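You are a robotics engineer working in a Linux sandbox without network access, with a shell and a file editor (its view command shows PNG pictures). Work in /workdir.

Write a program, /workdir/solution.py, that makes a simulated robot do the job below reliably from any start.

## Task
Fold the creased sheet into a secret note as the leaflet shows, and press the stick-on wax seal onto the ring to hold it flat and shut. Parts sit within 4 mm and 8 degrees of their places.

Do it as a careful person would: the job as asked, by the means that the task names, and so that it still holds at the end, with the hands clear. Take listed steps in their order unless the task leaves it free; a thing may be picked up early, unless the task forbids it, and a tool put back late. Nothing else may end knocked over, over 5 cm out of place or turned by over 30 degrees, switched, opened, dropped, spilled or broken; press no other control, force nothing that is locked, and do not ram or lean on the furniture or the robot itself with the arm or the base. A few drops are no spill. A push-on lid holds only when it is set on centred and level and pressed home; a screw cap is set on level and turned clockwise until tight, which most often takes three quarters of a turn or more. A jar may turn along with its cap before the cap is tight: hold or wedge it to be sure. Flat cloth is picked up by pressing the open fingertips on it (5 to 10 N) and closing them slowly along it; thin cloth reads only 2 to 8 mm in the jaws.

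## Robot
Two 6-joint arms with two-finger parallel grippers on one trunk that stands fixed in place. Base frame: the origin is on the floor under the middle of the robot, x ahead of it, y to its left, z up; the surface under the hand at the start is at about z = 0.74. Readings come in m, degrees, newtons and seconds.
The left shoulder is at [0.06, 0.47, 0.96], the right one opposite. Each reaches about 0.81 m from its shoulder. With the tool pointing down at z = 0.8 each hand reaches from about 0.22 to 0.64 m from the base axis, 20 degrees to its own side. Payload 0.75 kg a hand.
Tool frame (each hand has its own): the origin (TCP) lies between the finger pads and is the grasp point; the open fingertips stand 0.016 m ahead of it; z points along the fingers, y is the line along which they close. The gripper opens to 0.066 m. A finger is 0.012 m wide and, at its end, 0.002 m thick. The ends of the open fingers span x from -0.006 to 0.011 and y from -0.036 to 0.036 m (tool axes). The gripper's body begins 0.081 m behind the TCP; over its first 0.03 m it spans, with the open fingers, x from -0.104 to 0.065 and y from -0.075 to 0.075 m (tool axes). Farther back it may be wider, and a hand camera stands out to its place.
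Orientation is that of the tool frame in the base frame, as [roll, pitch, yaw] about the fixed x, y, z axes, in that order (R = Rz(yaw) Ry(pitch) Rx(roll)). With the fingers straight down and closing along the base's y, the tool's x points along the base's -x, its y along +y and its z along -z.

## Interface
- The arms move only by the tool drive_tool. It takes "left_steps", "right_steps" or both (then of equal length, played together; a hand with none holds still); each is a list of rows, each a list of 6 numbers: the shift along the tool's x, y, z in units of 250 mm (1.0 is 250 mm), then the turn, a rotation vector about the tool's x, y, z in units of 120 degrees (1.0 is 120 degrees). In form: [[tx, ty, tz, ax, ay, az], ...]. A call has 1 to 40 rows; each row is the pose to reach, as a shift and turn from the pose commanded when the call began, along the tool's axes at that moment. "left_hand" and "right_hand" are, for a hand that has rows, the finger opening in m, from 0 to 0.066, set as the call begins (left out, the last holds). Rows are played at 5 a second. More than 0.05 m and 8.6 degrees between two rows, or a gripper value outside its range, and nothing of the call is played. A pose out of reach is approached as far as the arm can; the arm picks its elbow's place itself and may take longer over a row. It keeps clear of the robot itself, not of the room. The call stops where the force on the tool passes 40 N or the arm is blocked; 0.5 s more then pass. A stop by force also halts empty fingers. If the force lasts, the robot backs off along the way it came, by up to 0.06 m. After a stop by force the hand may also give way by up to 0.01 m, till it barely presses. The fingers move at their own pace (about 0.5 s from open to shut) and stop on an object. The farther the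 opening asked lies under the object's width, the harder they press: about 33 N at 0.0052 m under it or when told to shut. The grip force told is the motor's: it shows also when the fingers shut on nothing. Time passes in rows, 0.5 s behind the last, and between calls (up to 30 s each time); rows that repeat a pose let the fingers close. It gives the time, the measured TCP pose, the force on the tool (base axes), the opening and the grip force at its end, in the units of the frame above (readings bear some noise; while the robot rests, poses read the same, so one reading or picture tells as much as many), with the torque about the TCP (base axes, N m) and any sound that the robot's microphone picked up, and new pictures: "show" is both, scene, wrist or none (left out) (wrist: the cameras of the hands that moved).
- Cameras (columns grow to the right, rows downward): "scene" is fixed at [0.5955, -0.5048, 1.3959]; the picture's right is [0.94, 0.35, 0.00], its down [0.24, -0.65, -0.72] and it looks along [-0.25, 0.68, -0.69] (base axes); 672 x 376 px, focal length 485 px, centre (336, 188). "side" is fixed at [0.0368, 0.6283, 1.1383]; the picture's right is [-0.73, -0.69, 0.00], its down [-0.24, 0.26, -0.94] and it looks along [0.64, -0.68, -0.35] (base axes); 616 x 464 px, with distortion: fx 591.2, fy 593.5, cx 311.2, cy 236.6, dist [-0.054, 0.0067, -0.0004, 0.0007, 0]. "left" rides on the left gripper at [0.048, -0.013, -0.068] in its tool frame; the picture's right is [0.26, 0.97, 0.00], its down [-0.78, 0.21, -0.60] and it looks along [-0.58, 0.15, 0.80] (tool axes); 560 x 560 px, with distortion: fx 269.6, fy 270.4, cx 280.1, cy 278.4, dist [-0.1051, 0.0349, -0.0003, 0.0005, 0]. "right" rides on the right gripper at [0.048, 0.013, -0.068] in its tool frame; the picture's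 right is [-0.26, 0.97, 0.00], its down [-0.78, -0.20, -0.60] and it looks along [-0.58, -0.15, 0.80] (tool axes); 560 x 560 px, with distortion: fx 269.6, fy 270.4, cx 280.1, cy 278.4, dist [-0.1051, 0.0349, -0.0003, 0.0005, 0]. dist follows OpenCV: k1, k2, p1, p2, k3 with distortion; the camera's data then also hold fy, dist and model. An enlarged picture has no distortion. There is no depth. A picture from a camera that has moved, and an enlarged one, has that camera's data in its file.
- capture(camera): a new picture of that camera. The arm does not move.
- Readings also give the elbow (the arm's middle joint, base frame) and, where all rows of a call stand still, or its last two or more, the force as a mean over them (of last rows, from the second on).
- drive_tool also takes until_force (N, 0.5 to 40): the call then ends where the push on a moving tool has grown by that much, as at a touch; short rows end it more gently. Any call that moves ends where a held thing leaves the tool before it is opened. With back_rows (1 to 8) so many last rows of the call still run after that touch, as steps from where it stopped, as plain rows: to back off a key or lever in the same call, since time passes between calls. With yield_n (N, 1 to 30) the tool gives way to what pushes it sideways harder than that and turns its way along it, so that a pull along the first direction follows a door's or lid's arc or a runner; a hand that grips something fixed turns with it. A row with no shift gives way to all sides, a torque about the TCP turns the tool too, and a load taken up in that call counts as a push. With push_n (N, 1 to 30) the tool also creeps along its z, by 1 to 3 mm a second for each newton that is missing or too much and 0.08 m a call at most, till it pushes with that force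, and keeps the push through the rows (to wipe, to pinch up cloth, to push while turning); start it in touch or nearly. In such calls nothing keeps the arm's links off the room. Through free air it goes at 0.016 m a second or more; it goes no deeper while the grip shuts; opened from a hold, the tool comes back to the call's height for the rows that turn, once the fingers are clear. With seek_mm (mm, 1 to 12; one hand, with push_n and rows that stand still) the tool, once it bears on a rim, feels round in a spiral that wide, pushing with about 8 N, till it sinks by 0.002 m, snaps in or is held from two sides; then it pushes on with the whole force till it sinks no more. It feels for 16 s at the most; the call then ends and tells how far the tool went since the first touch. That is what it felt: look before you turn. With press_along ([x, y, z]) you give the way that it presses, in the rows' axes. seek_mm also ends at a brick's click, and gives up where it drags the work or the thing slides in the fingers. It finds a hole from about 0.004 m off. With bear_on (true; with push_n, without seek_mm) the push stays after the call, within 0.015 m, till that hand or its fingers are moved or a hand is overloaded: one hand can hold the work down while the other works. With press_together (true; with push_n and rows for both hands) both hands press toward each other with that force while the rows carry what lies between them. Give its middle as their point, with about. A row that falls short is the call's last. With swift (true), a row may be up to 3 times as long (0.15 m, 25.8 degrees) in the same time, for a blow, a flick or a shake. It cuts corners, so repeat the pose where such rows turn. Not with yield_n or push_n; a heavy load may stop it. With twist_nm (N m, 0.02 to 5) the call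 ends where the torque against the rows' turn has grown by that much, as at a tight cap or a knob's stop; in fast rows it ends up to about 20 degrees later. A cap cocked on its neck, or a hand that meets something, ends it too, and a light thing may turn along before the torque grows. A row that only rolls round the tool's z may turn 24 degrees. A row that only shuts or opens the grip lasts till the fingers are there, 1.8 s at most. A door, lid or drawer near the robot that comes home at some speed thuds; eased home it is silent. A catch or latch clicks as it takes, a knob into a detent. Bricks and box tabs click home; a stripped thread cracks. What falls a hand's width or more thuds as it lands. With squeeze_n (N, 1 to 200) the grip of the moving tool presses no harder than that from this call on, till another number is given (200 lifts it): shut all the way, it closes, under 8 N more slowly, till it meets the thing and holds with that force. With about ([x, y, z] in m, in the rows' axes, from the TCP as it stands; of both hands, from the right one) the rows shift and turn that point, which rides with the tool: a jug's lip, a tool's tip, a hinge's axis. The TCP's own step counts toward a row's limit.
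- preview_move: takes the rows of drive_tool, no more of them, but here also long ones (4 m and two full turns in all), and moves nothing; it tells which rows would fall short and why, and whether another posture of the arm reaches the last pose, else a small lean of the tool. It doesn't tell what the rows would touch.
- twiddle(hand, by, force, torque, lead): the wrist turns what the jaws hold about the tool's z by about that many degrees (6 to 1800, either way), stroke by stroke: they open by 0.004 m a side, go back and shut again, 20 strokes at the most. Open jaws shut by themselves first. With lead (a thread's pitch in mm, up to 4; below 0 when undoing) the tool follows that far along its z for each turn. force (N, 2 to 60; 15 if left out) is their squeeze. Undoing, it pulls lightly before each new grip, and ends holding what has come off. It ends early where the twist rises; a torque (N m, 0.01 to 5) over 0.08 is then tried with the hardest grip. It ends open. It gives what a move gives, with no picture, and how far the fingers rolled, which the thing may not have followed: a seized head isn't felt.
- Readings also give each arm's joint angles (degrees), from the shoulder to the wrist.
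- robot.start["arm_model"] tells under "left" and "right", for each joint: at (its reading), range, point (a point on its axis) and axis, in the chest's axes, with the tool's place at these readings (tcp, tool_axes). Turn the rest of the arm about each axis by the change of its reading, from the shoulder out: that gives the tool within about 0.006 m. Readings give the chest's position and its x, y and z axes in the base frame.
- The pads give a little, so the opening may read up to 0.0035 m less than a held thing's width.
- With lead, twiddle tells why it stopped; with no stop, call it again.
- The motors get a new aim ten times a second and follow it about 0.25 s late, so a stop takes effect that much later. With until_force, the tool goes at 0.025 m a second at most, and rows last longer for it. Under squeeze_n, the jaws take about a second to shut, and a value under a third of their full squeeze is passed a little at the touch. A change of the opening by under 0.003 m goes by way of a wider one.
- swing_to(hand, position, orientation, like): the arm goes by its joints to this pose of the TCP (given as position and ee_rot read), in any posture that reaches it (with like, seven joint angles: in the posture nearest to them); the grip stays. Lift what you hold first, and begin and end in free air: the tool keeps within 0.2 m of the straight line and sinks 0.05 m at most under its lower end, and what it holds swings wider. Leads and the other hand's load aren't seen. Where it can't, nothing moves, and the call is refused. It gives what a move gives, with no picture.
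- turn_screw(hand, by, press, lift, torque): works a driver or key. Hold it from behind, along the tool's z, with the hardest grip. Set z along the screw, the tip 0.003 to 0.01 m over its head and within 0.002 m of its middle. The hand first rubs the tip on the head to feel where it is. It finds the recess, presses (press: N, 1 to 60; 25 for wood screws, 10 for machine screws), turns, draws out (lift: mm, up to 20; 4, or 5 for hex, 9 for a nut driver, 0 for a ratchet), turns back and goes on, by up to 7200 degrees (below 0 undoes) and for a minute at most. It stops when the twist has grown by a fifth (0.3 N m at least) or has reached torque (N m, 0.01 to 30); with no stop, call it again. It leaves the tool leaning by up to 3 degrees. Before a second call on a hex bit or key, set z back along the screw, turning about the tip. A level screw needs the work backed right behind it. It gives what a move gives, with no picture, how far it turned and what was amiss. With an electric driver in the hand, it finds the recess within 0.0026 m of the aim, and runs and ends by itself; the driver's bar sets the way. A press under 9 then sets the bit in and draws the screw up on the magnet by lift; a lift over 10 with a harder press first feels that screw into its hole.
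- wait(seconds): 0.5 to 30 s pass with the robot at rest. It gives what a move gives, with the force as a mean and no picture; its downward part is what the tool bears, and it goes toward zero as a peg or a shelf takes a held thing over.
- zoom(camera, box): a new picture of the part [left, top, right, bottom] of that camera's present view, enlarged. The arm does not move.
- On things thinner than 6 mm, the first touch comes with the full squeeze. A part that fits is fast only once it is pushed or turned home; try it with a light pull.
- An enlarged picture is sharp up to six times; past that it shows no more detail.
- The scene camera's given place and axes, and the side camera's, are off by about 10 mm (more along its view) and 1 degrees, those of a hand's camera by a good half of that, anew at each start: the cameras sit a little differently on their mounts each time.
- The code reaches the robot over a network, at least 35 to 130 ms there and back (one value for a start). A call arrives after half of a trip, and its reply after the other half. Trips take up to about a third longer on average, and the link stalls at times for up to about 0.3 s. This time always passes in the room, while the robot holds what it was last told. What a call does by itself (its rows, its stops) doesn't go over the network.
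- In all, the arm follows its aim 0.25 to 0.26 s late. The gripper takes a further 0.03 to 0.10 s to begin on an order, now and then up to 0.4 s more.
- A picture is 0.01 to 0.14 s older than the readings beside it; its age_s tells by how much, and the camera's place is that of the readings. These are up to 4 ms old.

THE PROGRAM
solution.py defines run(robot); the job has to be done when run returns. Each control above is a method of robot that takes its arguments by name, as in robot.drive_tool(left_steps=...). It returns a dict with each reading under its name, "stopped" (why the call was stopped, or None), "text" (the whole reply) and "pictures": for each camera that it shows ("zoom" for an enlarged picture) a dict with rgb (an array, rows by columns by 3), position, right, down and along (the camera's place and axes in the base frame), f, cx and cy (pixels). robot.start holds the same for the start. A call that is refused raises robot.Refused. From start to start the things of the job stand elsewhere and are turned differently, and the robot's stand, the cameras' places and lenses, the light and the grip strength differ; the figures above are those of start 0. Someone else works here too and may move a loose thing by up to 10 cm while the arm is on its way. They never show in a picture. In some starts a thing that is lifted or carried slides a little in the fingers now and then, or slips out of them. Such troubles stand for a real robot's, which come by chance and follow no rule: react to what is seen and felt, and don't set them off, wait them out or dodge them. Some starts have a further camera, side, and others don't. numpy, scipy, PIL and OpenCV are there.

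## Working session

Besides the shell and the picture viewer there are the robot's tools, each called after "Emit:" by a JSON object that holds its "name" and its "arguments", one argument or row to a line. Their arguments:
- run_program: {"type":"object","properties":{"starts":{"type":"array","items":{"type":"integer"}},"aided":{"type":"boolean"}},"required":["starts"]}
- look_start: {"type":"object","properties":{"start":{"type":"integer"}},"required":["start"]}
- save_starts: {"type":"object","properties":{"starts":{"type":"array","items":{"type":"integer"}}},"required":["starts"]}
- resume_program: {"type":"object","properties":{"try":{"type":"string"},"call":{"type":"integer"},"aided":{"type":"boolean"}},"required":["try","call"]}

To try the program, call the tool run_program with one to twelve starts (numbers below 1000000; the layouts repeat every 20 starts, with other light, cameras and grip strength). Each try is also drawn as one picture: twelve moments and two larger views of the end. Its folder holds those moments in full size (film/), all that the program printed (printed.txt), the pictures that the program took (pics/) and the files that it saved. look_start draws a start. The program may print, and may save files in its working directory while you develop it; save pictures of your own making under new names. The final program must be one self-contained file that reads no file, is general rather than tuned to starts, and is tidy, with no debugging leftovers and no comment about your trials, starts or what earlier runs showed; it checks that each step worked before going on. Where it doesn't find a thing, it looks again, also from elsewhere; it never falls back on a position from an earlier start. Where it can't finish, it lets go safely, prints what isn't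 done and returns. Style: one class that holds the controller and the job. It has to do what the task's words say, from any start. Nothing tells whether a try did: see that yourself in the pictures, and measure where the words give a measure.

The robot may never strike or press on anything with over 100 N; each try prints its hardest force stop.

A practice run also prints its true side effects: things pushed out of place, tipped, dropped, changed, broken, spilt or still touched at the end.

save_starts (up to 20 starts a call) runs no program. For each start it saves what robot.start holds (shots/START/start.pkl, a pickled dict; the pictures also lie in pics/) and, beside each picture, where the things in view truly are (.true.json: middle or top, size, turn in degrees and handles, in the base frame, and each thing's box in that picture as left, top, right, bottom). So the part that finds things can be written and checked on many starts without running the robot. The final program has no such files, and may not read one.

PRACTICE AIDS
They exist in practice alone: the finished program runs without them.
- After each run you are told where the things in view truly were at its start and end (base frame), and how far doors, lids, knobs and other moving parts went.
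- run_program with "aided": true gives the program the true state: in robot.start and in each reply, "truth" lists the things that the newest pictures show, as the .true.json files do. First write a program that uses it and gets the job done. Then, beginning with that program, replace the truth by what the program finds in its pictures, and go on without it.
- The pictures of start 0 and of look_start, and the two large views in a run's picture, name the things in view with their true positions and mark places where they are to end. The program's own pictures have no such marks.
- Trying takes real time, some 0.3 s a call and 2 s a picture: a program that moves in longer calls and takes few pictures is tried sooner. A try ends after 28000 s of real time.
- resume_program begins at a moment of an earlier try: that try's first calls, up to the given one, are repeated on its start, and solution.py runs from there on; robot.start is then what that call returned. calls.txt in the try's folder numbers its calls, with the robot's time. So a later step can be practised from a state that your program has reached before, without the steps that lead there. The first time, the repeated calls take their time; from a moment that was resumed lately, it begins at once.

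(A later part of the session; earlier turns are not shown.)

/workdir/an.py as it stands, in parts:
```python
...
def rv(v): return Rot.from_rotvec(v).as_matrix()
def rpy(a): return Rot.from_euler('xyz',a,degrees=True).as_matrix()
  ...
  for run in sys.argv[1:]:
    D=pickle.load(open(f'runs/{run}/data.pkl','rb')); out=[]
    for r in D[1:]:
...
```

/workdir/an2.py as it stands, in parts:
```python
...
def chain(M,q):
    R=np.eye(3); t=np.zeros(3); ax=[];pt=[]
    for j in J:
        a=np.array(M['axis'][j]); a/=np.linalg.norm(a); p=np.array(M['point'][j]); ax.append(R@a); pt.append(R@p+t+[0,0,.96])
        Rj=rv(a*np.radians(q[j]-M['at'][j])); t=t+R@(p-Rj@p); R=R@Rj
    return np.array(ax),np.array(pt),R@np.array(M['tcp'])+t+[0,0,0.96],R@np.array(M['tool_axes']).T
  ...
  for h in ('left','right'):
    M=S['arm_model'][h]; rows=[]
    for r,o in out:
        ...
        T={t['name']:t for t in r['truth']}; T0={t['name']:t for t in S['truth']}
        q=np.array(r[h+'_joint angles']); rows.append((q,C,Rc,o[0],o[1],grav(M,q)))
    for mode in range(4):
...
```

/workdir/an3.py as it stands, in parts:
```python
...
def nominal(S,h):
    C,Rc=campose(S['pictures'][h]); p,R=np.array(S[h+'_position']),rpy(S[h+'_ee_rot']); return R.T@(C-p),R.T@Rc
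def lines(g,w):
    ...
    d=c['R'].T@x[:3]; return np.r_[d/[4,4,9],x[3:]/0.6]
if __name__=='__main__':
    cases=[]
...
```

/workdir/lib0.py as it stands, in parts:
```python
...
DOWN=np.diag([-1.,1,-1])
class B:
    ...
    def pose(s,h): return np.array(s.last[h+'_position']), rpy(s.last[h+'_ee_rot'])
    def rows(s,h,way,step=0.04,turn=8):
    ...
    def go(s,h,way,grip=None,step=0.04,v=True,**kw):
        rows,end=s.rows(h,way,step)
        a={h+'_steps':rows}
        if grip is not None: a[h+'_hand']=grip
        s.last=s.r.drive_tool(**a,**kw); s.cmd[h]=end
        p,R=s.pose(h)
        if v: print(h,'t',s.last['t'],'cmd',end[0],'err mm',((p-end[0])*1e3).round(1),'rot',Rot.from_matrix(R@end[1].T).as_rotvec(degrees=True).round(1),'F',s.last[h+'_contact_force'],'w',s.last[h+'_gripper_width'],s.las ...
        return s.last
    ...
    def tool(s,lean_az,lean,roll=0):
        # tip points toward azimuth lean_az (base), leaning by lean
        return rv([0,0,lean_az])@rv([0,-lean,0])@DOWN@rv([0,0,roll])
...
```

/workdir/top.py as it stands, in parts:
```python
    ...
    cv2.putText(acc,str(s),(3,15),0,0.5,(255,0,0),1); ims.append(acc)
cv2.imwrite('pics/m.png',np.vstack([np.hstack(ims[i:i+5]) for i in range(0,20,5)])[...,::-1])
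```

```bash
cd /workdir
cat > ex.py <<'E'
def run(robot):
    b=B(robot); data=[{k:v for k,v in robot.start.items() if k!='pictures'}]; rng=np.random.default_rng(1)
    for h,s in (('left',1),('right',-1)):
        for lean,roll,c in ((0,0,[0.36,s*0.1,0.88]),(45,90*s,[0.38,s*0.05,0.88])):
            R=b.tool(-s*55,lean,roll); c=np.array(c)
            b.last=r=robot.swing_to(hand=h,position=list(map(float,c)),orientation=list(map(float,Rot.from_matrix(R).as_euler('xyz',degrees=True))))
            b.cmd[h]=(c,R); r['hand']=h; r['cmd']=(c,R); r['kind']='swing'; data.append(r); print(r['t'],(b.pose(h)[0]-c)*1e3,r['stopped'])
            for k in range(24):
                p=c+rng.uniform(-.03,.03,3); S=rv(rng.uniform(-6,6,3))@R
                r=b.go(h,[(p,S)],v=False,step=[0.04,0.01][k%2]); r['hand']=h; r['cmd']=(p,S); r['kind']='go'; data.append(r)
                if k%4<2:
                    b.last=r=robot.wait(seconds=1); r['hand']=h; r['cmd']=(p,S); r['kind']='wait'; data.append(r)
        b.go(h,[(np.array([0.3,s*0.36,0.98]),DOWN)],v=False)
    pickle.dump(data,open('data.pkl','wb'))
E
cat lib0.py ex.py > solution.py
cat > an4.py <<'E'
from an import *
from an2 import chain,J,grav
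import sys
def ik(M,q,p,R):
    q=np.array(q,float)
    for _ in range(10):
        ax,pt,p0,R0=chain(M,q); Jm=np.vstack([np.cross(ax,p0-pt).T,ax.T]); q[J]+=np.degrees(np.linalg.solve(Jm,np.r_[p-p0,Rot.from_matrix(R@R0.T).as_rotvec()]))
    return q,Jm
if __name__=='__main__':
  import matplotlib; matplotlib.use('Agg'); import matplotlib.pyplot as plt
  fig,A=plt.subplots(4,6,figsize=(17,10))
  for ri,run in enumerate(sys.argv[1:]):
    D=pickle.load(open(f'runs/{run}/data.pkl','rb'))
    for hi,h in enumerate(('left','right')):
        M=D[0]['arm_model'][h]; prev=None; rows=[]
        for r in D[1:]:
            if r['hand']!=h: continue
            q,Jm=ik(M,r[h+'_joint angles'],np.array(r[h+'_position']),rpy(r[h+'_ee_rot'])); qc,_=ik(M,q,*r['cmd'])
            tau=Jm.T@np.r_[r[h+'_contact_force'],r[h+'_torque']]
            if r['kind']=='go': d=qc-prev
            if r['kind']!='swing': rows.append((d[J],(q-qc)[J],tau,r['kind']=='wait'))
            prev=qc
        d,e,tau,w=map(np.array,zip(*rows))
        for j in range(6):
            A[ri*2,j].plot(d[~w,j],e[~w,j],'.',c='br'[hi]); A[ri*2,j].plot(d[w,j],e[w,j],'x',c='br'[hi]); A[ri*2+1,j].plot(e[:,j],tau[:,j],'.',c='br'[hi]); A[ri*2,j].grid(True);A[ri*2+1,j].grid(True)
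  plt.tight_layout(); plt.savefig('pics/m.png',dpi=90)
E
python3 -c "import matplotlib; print(matplotlib.__version__)"
```

```text
Traceback (most recent call last):
  File "<string>", line 1, in <module>
    import matplotlib; print(matplotlib.__version__)
    ^^^^^^^^^^^^^^^^^
ModuleNotFoundError: No module named 'matplotlib'
```

Emit:
{"name": "run_program", "arguments": {
  "starts": [9,7]
}}

```text
start 9: the program ran to its end; ended at 203 s after 150 calls; force stops 0; side effects: none; picture: runs/014_start9/film.png
truly, at the start (base frame, m): creased sheet middle [0.424, 0.106, 0.74], turned -24.0 degrees; stick-on wax seal middle [0.434, -0.175, 0.787], turned -71.0 degrees; creased sheet left corner middle [0.279, 0.069, 0.751], turned to -16.0 degrees (shut -180.0, open 0.0); creased sheet front flap middle [0.392, 0.036, 0.75], turned to 17.8 degrees (shut 180.0, open 0.0); creased sheet hem middle [0.453, 0.171, 0.749], turned to 19.9 degrees (shut 180.0, open 0.0); seal holder middle [0.464, -0.165, 0.762], turned -71.0 degrees; grooved post middle [0.365, -0.365, 0.785], turned 0.0 degrees; creased sheet right corner middle [0.492, -0.027, 0.751], turned to -16.0 degrees (shut -180.0, open 0.0); grooved post middle [0.43, -0.365, 0.785], turned 180.0 degrees; grooved post middle [0.365, -0.43, 0.785], turned -90.0 degrees; grooved post middle [0.43, -0.43, 0.785], turned -90.0 degrees
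truly, at the end (base frame, m): creased sheet middle [0.424, 0.106, 0.74], turned -24.0 degrees; stick-on wax seal middle [0.434, -0.175, 0.787], turned -71.0 degrees; creased sheet hem middle [0.453, 0.171, 0.749], turned to 19.9 degrees (shut 180.0, open 0.0); creased sheet front flap middle [0.392, 0.036, 0.75], turned to 17.8 degrees (shut 180.0, open 0.0); creased sheet left corner middle [0.279, 0.069, 0.751], turned to -16.0 degrees (shut -180.0, open 0.0); grooved post middle [0.365, -0.365, 0.785], turned 0.0 degrees; grooved post middle [0.365, -0.43, 0.785], turned -90.0 degrees; creased sheet right corner middle [0.492, -0.027, 0.751], turned to -16.0 degrees (shut -180.0, open 0.0); grooved post middle [0.43, -0.365, 0.785], turned 180.0 degrees; grooved post middle [0.43, -0.43, 0.785], turned -90.0 degrees; seal holder middle [0.464, -0.165, 0.762], turned -71.0 degrees; post box roof middle [0.56, -0.395, 0.765], turned -90.0 degrees; post box base middle [0.485, -0.57, 0.75], turned -90.0 degrees; slotted wall middle [0.378, -0.755, 0.783], turned -90.0 degrees; leaflet middle [0.804, -0.007, 0.873], turned -94.0 degrees
truly, parts that move: creased sheet left corner turns from -180 (shut) to 0 (open) degrees: -16 at the start, -16 to -16 on the way, -16 at the end; creased sheet front flap turns from 180 (shut) to 0 (open) degrees: 17.8 at the start, 17.8 to 17.8 on the way, 17.8 at the end; creased sheet hem turns from 180 (shut) to 0 (open) degrees: 19.9 at the start, 19.9 to 19.9 on the way, 19.9 at the end; creased sheet right corner turns from -180 (shut) to 0 (open) degrees: -16 at the start, -16 to -16 on the way, -16 at the end
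1.5 [-2.3  0.1 -3.3] None
52.0 [ -2.1   2.8 -17.4] None
104.6 [-2.3  0.1 -2.2] None
152.3 [ -4.2  -0.7 -17.2] None

start 7: the program ran to its end; ended at 203 s after 150 calls; force stops 0; side effects: none; picture: runs/014_start7/film.png
truly, at the start (base frame, m): creased sheet middle [0.48, 0.078, 0.74], turned 172.0 degrees; stick-on wax seal middle [0.493, -0.181, 0.787], turned -78.0 degrees; creased sheet right corner middle [0.377, 0.187, 0.751], turned to -16.0 degrees (shut -180.0, open 0.0); creased sheet front flap middle [0.491, 0.154, 0.75], turned to 17.8 degrees (shut 180.0, open 0.0); creased sheet hem middle [0.47, 0.008, 0.749], turned to 19.9 degrees (shut 180.0, open 0.0); seal holder middle [0.523, -0.175, 0.762], turned -78.0 degrees; grooved post middle [0.365, -0.365, 0.785], turned 0.0 degrees; grooved post middle [0.43, -0.365, 0.785], turned 180.0 degrees; grooved post middle [0.365, -0.43, 0.785], turned -90.0 degrees; creased sheet left corner middle [0.61, 0.154, 0.751], turned to -16.0 degrees (shut -180.0, open 0.0); grooved post middle [0.43, -0.43, 0.785], turned -90.0 degrees
truly, at the end (base frame, m): creased sheet middle [0.48, 0.078, 0.74], turned 172.0 degrees; stick-on wax seal middle [0.493, -0.181, 0.787], turned -78.0 degrees; creased sheet right corner middle [0.377, 0.187, 0.751], turned to -16.0 degrees (shut -180.0, open 0.0); creased sheet front flap middle [0.491, 0.154, 0.75], turned to 17.8 degrees (shut 180.0, open 0.0); creased sheet hem middle [0.47, 0.008, 0.749], turned to 19.9 degrees (shut 180.0, open 0.0); grooved post middle [0.365, -0.365, 0.785], turned 0.0 degrees; grooved post middle [0.365, -0.43, 0.785], turned -90.0 degrees; grooved post middle [0.43, -0.365, 0.785], turned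 180.0 degrees; grooved post middle [0.43, -0.43, 0.785], turned -90.0 degrees; creased sheet left corner middle [0.61, 0.154, 0.751], turned to -16.0 degrees (shut -180.0, open 0.0); post box roof middle [0.56, -0.395, 0.765], turned -90.0 degrees; post box base middle [0.485, -0.57, 0.75], turned -90.0 degrees; seal holder middle [0.523, -0.175, 0.762], turned -78.0 degrees
truly, parts that move: creased sheet right corner turns from -180 (shut) to 0 (open) degrees: -16 at the start, -16 to -16 on the way, -16 at the end; creased sheet front flap turns from 180 (shut) to 0 (open) degrees: 17.8 at the start, 17.8 to 17.8 on the way, 17.8 at the end; creased sheet hem turns from 180 (shut) to 0 (open) degrees: 19.9 at the start, 19.9 to 19.9 on the way, 19.9 at the end; creased sheet left corner turns from -180 (shut) to 0 (open) degrees: -16 at the start, -16 to -16 on the way, -16 at the end
1.5 [-1.6  1.2 -2.4] None
51.9 [ -2.4   3.3 -17.5] None
104.4 [-2.  -0.2 -2.6] None
151.8 [ -3.1  -1.4 -16.8] None
```

```bash
cd /workdir; cat > plt.py <<'E'
import numpy as np,cv2
class Fig:
    def __init__(s,r,c,w=260,h=200): s.r,s.c,s.w,s.h=r,c,w,h; s.d={}
    def add(s,i,j,x,y,col): s.d.setdefault((i,j),[]).append((np.array(x),np.array(y),col))
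    def save(s,f='pics/m.png'):
        im=np.full((s.r*s.h,s.c*s.w,3),255,'u1')
        for (i,j),L in s.d.items():
            X=np.concatenate([l[0] for l in L]); Y=np.concatenate([l[1] for l in L]); x0,x1,y0,y1=X.min(),X.max(),Y.min(),Y.max()
            T=lambda x,y:(int(j*s.w+8+(x-x0)/(x1-x0+1e-12)*(s.w-16)),int((i+1)*s.h-8-(y-y0)/(y1-y0+1e-12)*(s.h-28)))
            if y0<0<y1: cv2.line(im,T(x0,0),T(x1,0),(190,)*3)
            if x0<0<x1: cv2.line(im,T(0,y0),T(0,y1),(190,)*3)
            cv2.rectangle(im,(j*s.w,i*s.h),((j+1)*s.w,(i+1)*s.h),(0,0,0))
            cv2.putText(im,'x %.3g..%.3g y %.3g..%.3g'%(x0,x1,y0,y1),(j*s.w+4,i*s.h+13),0,.4,(0,0,0))
            for x,y,c in L:
                for a,b in zip(x,y): cv2.circle(im,T(a,b),2,c,-1)
        cv2.imwrite(f,im)
E
python3 - <<'E'
s=open('an4.py').read()
s=s.replace("  import matplotlib; matplotlib.use('Agg'); import matplotlib.pyplot as plt\n  fig,A=plt.subplots(4,6,figsize=(17,10))","  from plt import Fig; F=Fig(4,6)")
i=s.index("            A[ri*2,j]")
s=s[:i]+"""            c=[(255,0,0),(0,0,255)][hi]; F.add(ri*2,j,d[~w,j],e[~w,j],c); F.add(ri*2,j,d[w,j],e[w,j],[(255,200,100),(100,200,255)][hi]); F.add(ri*2+1,j,e[:,j],tau[:,j],c)
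  F.save()
"""
open('an4.py','w').write(s)
E
python3 an4.py 014_start9 014_start7
```

```text
(no output)
```

View /workdir/pics/m.png

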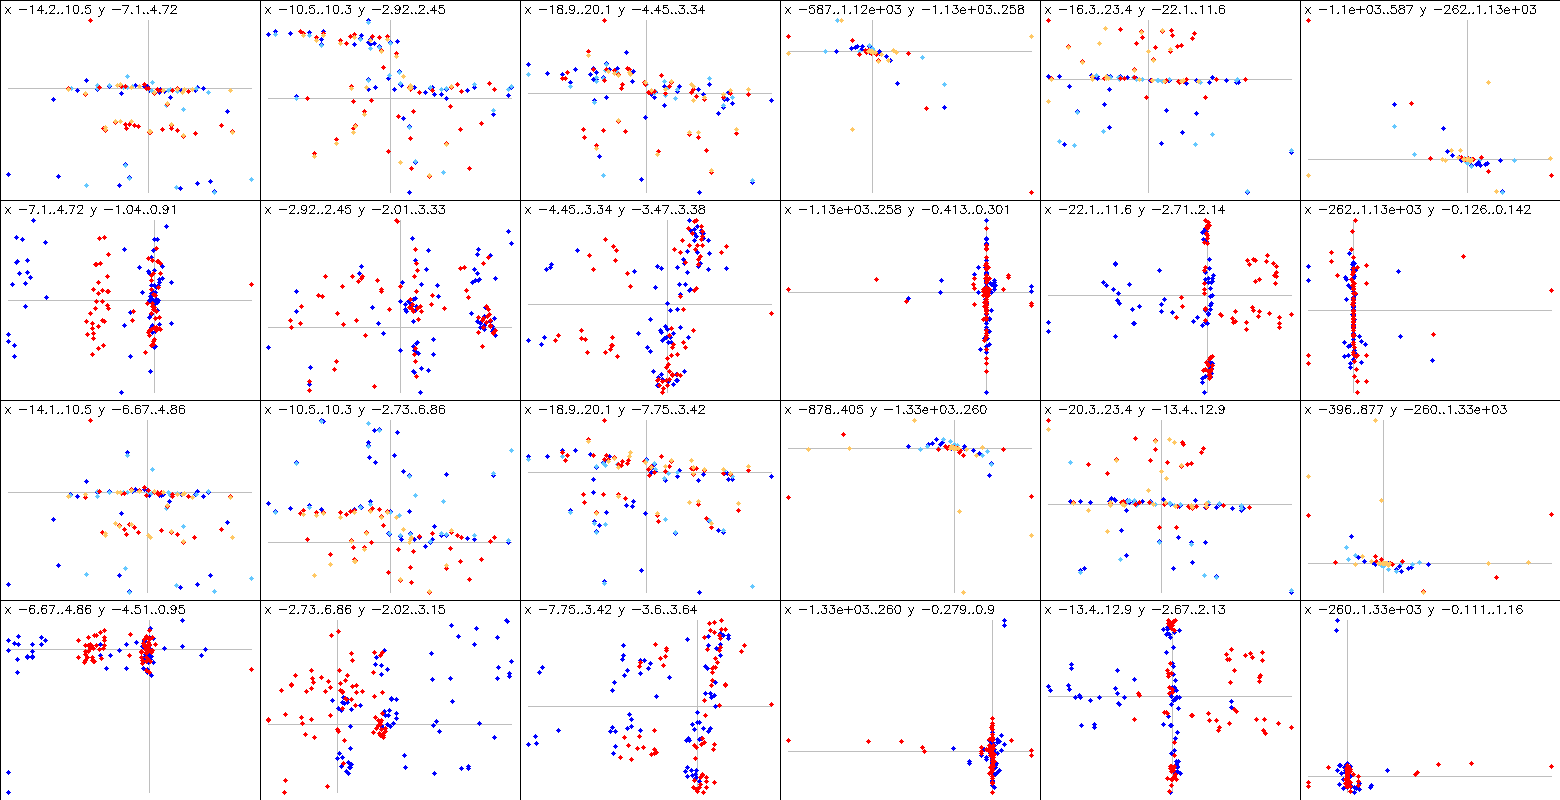

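```bash
cd /workdir; cat > an5.py <<'E'
from an4 import *
D=pickle.load(open('runs/014_start9/data.pkl','rb')); h='left'; M=D[0]['arm_model'][h]; prev=None; n=0
for r in D[1:]:
    if r['hand']!=h: continue
    n+=1
    q,Jm=ik(M,r[h+'_joint angles'],np.array(r[h+'_position']),rpy(r[h+'_ee_rot'])); qc,_=ik(M,q,*r['cmd'])
    tau=Jm.T@np.r_[r[h+'_contact_force'],r[h+'_torque']]
    if n<22: print(r['kind'][:2],(qc-prev)[J].round(1) if r['kind']=='go' else '','e',(q-qc)[J],'tau',tau.round(1),((np.array(r[h+'_position'])-r['cmd'][0])*1e3).round(1))
    if 37<n<47: print(r['kind'][:2],q[J].round(),((np.array(r[h+'_position'])-r['cmd'][0])*1e3).round(1),Rot.from_matrix(rpy(r[h+'_ee_rot'])@r['cmd'][1].T).as_rotvec(degrees=True),r['stopped'],[l for l in r['text'].split('\n') if not any(k in l for k in ('t: ','position','ee_rot','torque','gripper_w','grasp','joint','elbow','chest','force'))])
    prev=qc
E
python3 an5.py
```

```text
sw  e [ 0.23  0.54 -0.25 -0.06  0.6   0.36] tau [ 0.5 -1.2 -0.8  0.3  0.1  0. ] [-2.3  0.1 -3.3]
go [ 0.  -0.2  5.  -5.7 -2.   1.6] e [-0.03  0.72  0.13  0.26  0.11 -0.16] tau [-0.  -0.8 -1.5 -0.  -0.5  0. ] [-2.   1.6 -6.3]
wa  e [-0.02  0.71  0.2   0.04  0.04 -0.05] tau [ 0.3 -0.4 -1.1  0.1 -0.5  0. ] [-1.6  2.1 -6.5]
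go [-3.9  1.7 -8.  12.2  1.5 -7.4] e [ 0.18  0.32  0.96 -0.52 -0.3   0.36] tau [ 0.2  0.9  3.1 -0.2  1.9 -0. ] [-3.1  3.5 -7.7]
wa  e [ 0.21  0.34  0.73 -0.3  -0.16  0.31] tau [ 0.   1.1  2.9 -0.2  1.6 -0. ] [-3.3  2.3 -6.7]
go [  4.8  -5.9  13.1 -10.2  -8.3   7.4] e [-0.12  1.84  0.05  0.54  0.18 -0.26] tau [ 0.1 -0.1 -3.   0.  -2.   0. ] [ -3.1   2.9 -14.9]
go [ 1.2  2.  -9.   5.   7.9  5.8] e [-0.07  0.33  0.85 -0.22 -0.18 -0.18] tau [ 0.1  0.5  2.6 -0.1  1.5 -0. ] [-1.6  4.3 -7. ]
go [-5.1  0.8  1.3 -3.1 -4.5 -4. ] e [-0.02  0.44 -0.16  0.27  0.64  0.16] tau [-0.1 -2.  -1.4  0.1  0.   0.1] [-1.8  1.  -3.1]
wa  e [0.01 0.46 0.   0.17 0.36 0.14] tau [-0.1 -1.3 -1.   0.  -0.   0. ] [-1.7  1.  -4. ]
go [  4.9   7.1 -13.4   0.9  14.4   3.7] e [ 0.01  0.35  0.87 -0.24 -0.27 -0.27] tau [ 0.2  0.7  2.9 -0.   1.9 -0. ] [-1.8  3.5 -7.2]
wa  e [ 0.    0.45  0.7  -0.23 -0.1  -0.28] tau [-0.   1.3  3.4 -0.1  2.  -0. ] [-1.7  3.4 -7.2]
go [ -1.3 -10.5  20.1   5.9 -16.2  -4.7] e [ 0.23  2.01 -0.32 -0.36  0.54  0.39] tau [-0.3 -0.1 -3.2 -0.1 -2.1 -0.1] [ -2.7   2.1 -14.7]
go [ -0.1   6.5 -15.9  -5.1  12.7   1.1] e [ 0.16  0.24  0.94  0.06 -0.24  0.  ] tau [-0.   0.6  2.7  0.1  1.7 -0. ] [-3.8  2.3 -6.7]
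go [ 2.2 -6.9 13.7 -5.5 -6.1  5. ] e [-0.07  2.06 -0.45  0.27  0.63 -0.08] tau [ 0.6  0.3 -2.7  0.2 -1.9  0. ] [ -1.7   1.8 -14. ]
wa  e [-0.08  1.98 -0.18  0.15  0.45 -0.03] tau [ 0.   0.2 -2.8 -0.1 -1.9  0. ] [ -1.8   2.7 -14.6]
go [  0.3  10.  -18.9   6.5  14.3  -6. ] e [-0.1   0.1   1.31 -0.32 -0.57  0.35] tau [-0.4  0.7  2.6 -0.2  1.6 -0. ] [-1.1  4.8 -7.2]
wa  e [-0.13  0.29  0.86 -0.23 -0.31  0.3 ] tau [-0.2  0.9  3.  -0.2  1.9 -0. ] [-0.5  3.9 -6.6]
go [-0.4  0.9  0.8  0.5 -3.3 -2.8] e [ 0.13  0.4   0.1  -0.16  0.46  0.08] tau [ 0.7 -0.8 -0.2  0.2  0.4 -0. ] [-2.   1.8 -3.7]
go [ 1.1 -8.6 12.9 -8.6 -6.6  6.3] e [-0.26  2.04 -0.28  0.34  0.54 -0.34] tau [ 0.3 -0.1 -3.2  0.  -2.2  0. ] [ -0.9   3.  -15. ]
go [-7.8  4.3 -4.7 12.7 -4.8 -7.1] e [ 0.02  0.13  1.14 -0.76  0.    0.54] tau [-0.5  0.5  2.7 -0.4  2.  -0. ] [-2.7  6.2 -7.1]
wa  e [ 0.02  0.27  0.97 -0.54 -0.05  0.45] tau [ 0.7  0.2  2.1  0.1  1.7 -0. ] [-2.6  5.  -7.4]
sw [  52.   23.  111.   32.    5. -124.] [ -2.1   2.8 -17.4] [ 1.72  1.2  -0.4 ] None []
go [  49.   22.  112.   45.    7. -143.] [ -2.    2.4 -15.7] [ 1.49  0.87 -0.  ] None []
wa [  49.   22.  112.   45.    8. -143.] [ -2.5   2.8 -16. ] [ 1.47  1.1  -0.01] None []
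go [ 52.  26. 106. -42.   7. -52.] [-1.9  5.2 -7.7] [0.7  0.92 0.45] None []
wa [ 52.  26. 106. -42.   7. -52.] [-1.8  4.9 -7.6] [0.94 0.6  0.05] None []
go [ 58.  24. 111. -61.  10. -26.] [ -2.3   3.2 -16.3] [ 1.42  0.75 -0.22] None []
go [ 52.  22. 113. -83.   2.  -6.] [ -3.6   0.4 -17.5] [ 2.43  1.13 -0.09] None ["left hand out of reach, approached as far as the arm can: row 4 (row 4: the arm can't take that pose from this posture; short by 0.003 m and 1.0 degrees)"]
go [  51.   16.  118. -119.   -6.   27.] [ -3.8  -1.1 -14.2] [1.49 1.06 0.46] None []
wa [  51.   16.  118. -121.   -6.   28.] [ -4.1  -0.6 -14.4] [ 2.    0.66 -0.14] None []
```

```bash
cd /workdir; ls; cat lib0.py; cat ex.py
```

```text
an.py
an2.py
an3.py
an4.py
an5.py
ex.py
last.sh
lib0.py
mont.py
pics
plt.py
runs
shots
solution.py
start0
tab.py
top.py
import numpy as np, pickle, cv2
from scipy.spatial.transform import Rotation as Rot
np.set_printoptions(precision=4,suppress=True,linewidth=150)
def rpy(a): return Rot.from_euler('xyz',a,degrees=True).as_matrix()
def rv(v): return Rot.from_rotvec(np.radians(v)).as_matrix()
DOWN=np.diag([-1.,1,-1])
class B:
    def __init__(s,robot):
        s.r=robot; s.last=robot.start; s.log=[]
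        s.cmd={h:s.pose(h) for h in ('left','right')}
    def pose(s,h): return np.array(s.last[h+'_position']), rpy(s.last[h+'_ee_rot'])
    def rows(s,h,way,step=0.04,turn=8):
        p0,R0=s.cmd[h]; p,R=p0,R0; out=[]
        for q,S in way:
            q=np.array(q,float); w=Rot.from_matrix(R.T@S).as_rotvec()
            n=max(1,int(np.ceil(max(np.linalg.norm(q-p)/step,np.degrees(np.linalg.norm(w))/turn))))
            for k in range(1,n+1):
                pk=p+(q-p)*k/n; Rk=R@Rot.from_rotvec(w*k/n).as_matrix()
                out.append([float(x) for x in np.r_[R0.T@(pk-p0)/0.25,Rot.from_matrix(R0.T@Rk).as_rotvec(degrees=True)/120]])
            p,R=q,S
        return out,(p,R)
    def go(s,h,way,grip=None,step=0.04,v=True,**kw):
        rows,end=s.rows(h,way,step)
        a={h+'_steps':rows}
        if grip is not None: a[h+'_hand']=grip
        s.last=s.r.drive_tool(**a,**kw); s.cmd[h]=end
        p,R=s.pose(h)
        if v: print(h,'t',s.last['t'],'cmd',end[0],'err mm',((p-end[0])*1e3).round(1),'rot',Rot.from_matrix(R@end[1].T).as_rotvec(degrees=True).round(1),'F',s.last[h+'_contact_force'],'w',s.last[h+'_gripper_width'],s.last['stopped'] or '')
        return s.last
    def truth(s,r=None):
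        return {t['name']:t for t in (r or s.last)['truth']} if isinstance((r or s.last)['truth'],list) else {t['name']:t for t in (r or s.last)['truth']['things']}
    def st(s,tag='',r=None):
        T=s.truth(r); o=tag+' | '
        for n in ('front flap','left corner','right corner','hem'):
            t=T.get('creased sheet '+n); o+=f"{n[:5]} {t['now'] if t else None} "
        t=T.get('creased sheet')
        if t: o+=f"sheet {t['centre']} {t['yaw']} tilt {t['tilt']}"
        print(o)
    def frame(s,r=None):
        T=s.truth(r); t=T['creased sheet']; y=np.radians(t['yaw'])
        s.c=np.array([*t['centre'][:2],0.74]); s.S=np.array([[-np.cos(y),-np.sin(y),0],[-np.sin(y),np.cos(y),0],[0,0,1]]).T
    def tool(s,lean_az,lean,roll=0):
        # tip points toward azimuth lean_az (base), leaning by lean
        return rv([0,0,lean_az])@rv([0,-lean,0])@DOWN@rv([0,0,roll])
    def tip(s,uvz,R): return (s.c+s.S@np.array(uvz)-R@np.array([0.0025,0,0.016]),R)
    def spat(s,uvz,R,w=0.066):
        sg=-np.sign(R[2,1])
        return (s.c+s.S@np.array(uvz)-R@np.array([0.0,sg*(w/2+0.001),0.016]),R)
    def press(s,h,n,rows=8,**kw):
        p,R=s.cmd[h]
        r=s.go(h,[(p,R)]*rows,push_n=n,press_along=[float(x) for x in R.T@[0,0,-1]],**kw)
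        print('   ',[l for l in r['text'].split('\n') if not any(k in l for k in ('position','ee_rot','torque','gripper_w','grasp','joint','elbow','chest','contact_f'))])
        s.cmd[h]=s.pose(h)
        return r
def run(robot):
    b=B(robot); data=[{k:v for k,v in robot.start.items() if k!='pictures'}]; rng=np.random.default_rng(1)
    for h,s in (('left',1),('right',-1)):
        for lean,roll,c in ((0,0,[0.36,s*0.1,0.88]),(45,90*s,[0.38,s*0.05,0.88])):
            R=b.tool(-s*55,lean,roll); c=np.array(c)
            b.last=r=robot.swing_to(hand=h,position=list(map(float,c)),orientation=list(map(float,Rot.from_matrix(R).as_euler('xyz',degrees=True))))
            b.cmd[h]=(c,R); r['hand']=h; r['cmd']=(c,R); r['kind']='swing'; data.append(r); print(r['t'],(b.pose(h)[0]-c)*1e3,r['stopped'])
            for k in range(24):
                p=c+rng.uniform(-.03,.03,3); S=rv(rng.uniform(-6,6,3))@R
                r=b.go(h,[(p,S)],v=False,step=[0.04,0.01][k%2]); r['hand']=h; r['cmd']=(p,S); r['kind']='go'; data.append(r)
                if k%4<2:
                    b.last=r=robot.wait(seconds=1); r['hand']=h; r['cmd']=(p,S); r['kind']='wait'; data.append(r)
        b.go(h,[(np.array([0.3,s*0.36,0.98]),DOWN)],v=False)
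    pickle.dump(data,open('data.pkl','wb'))
```

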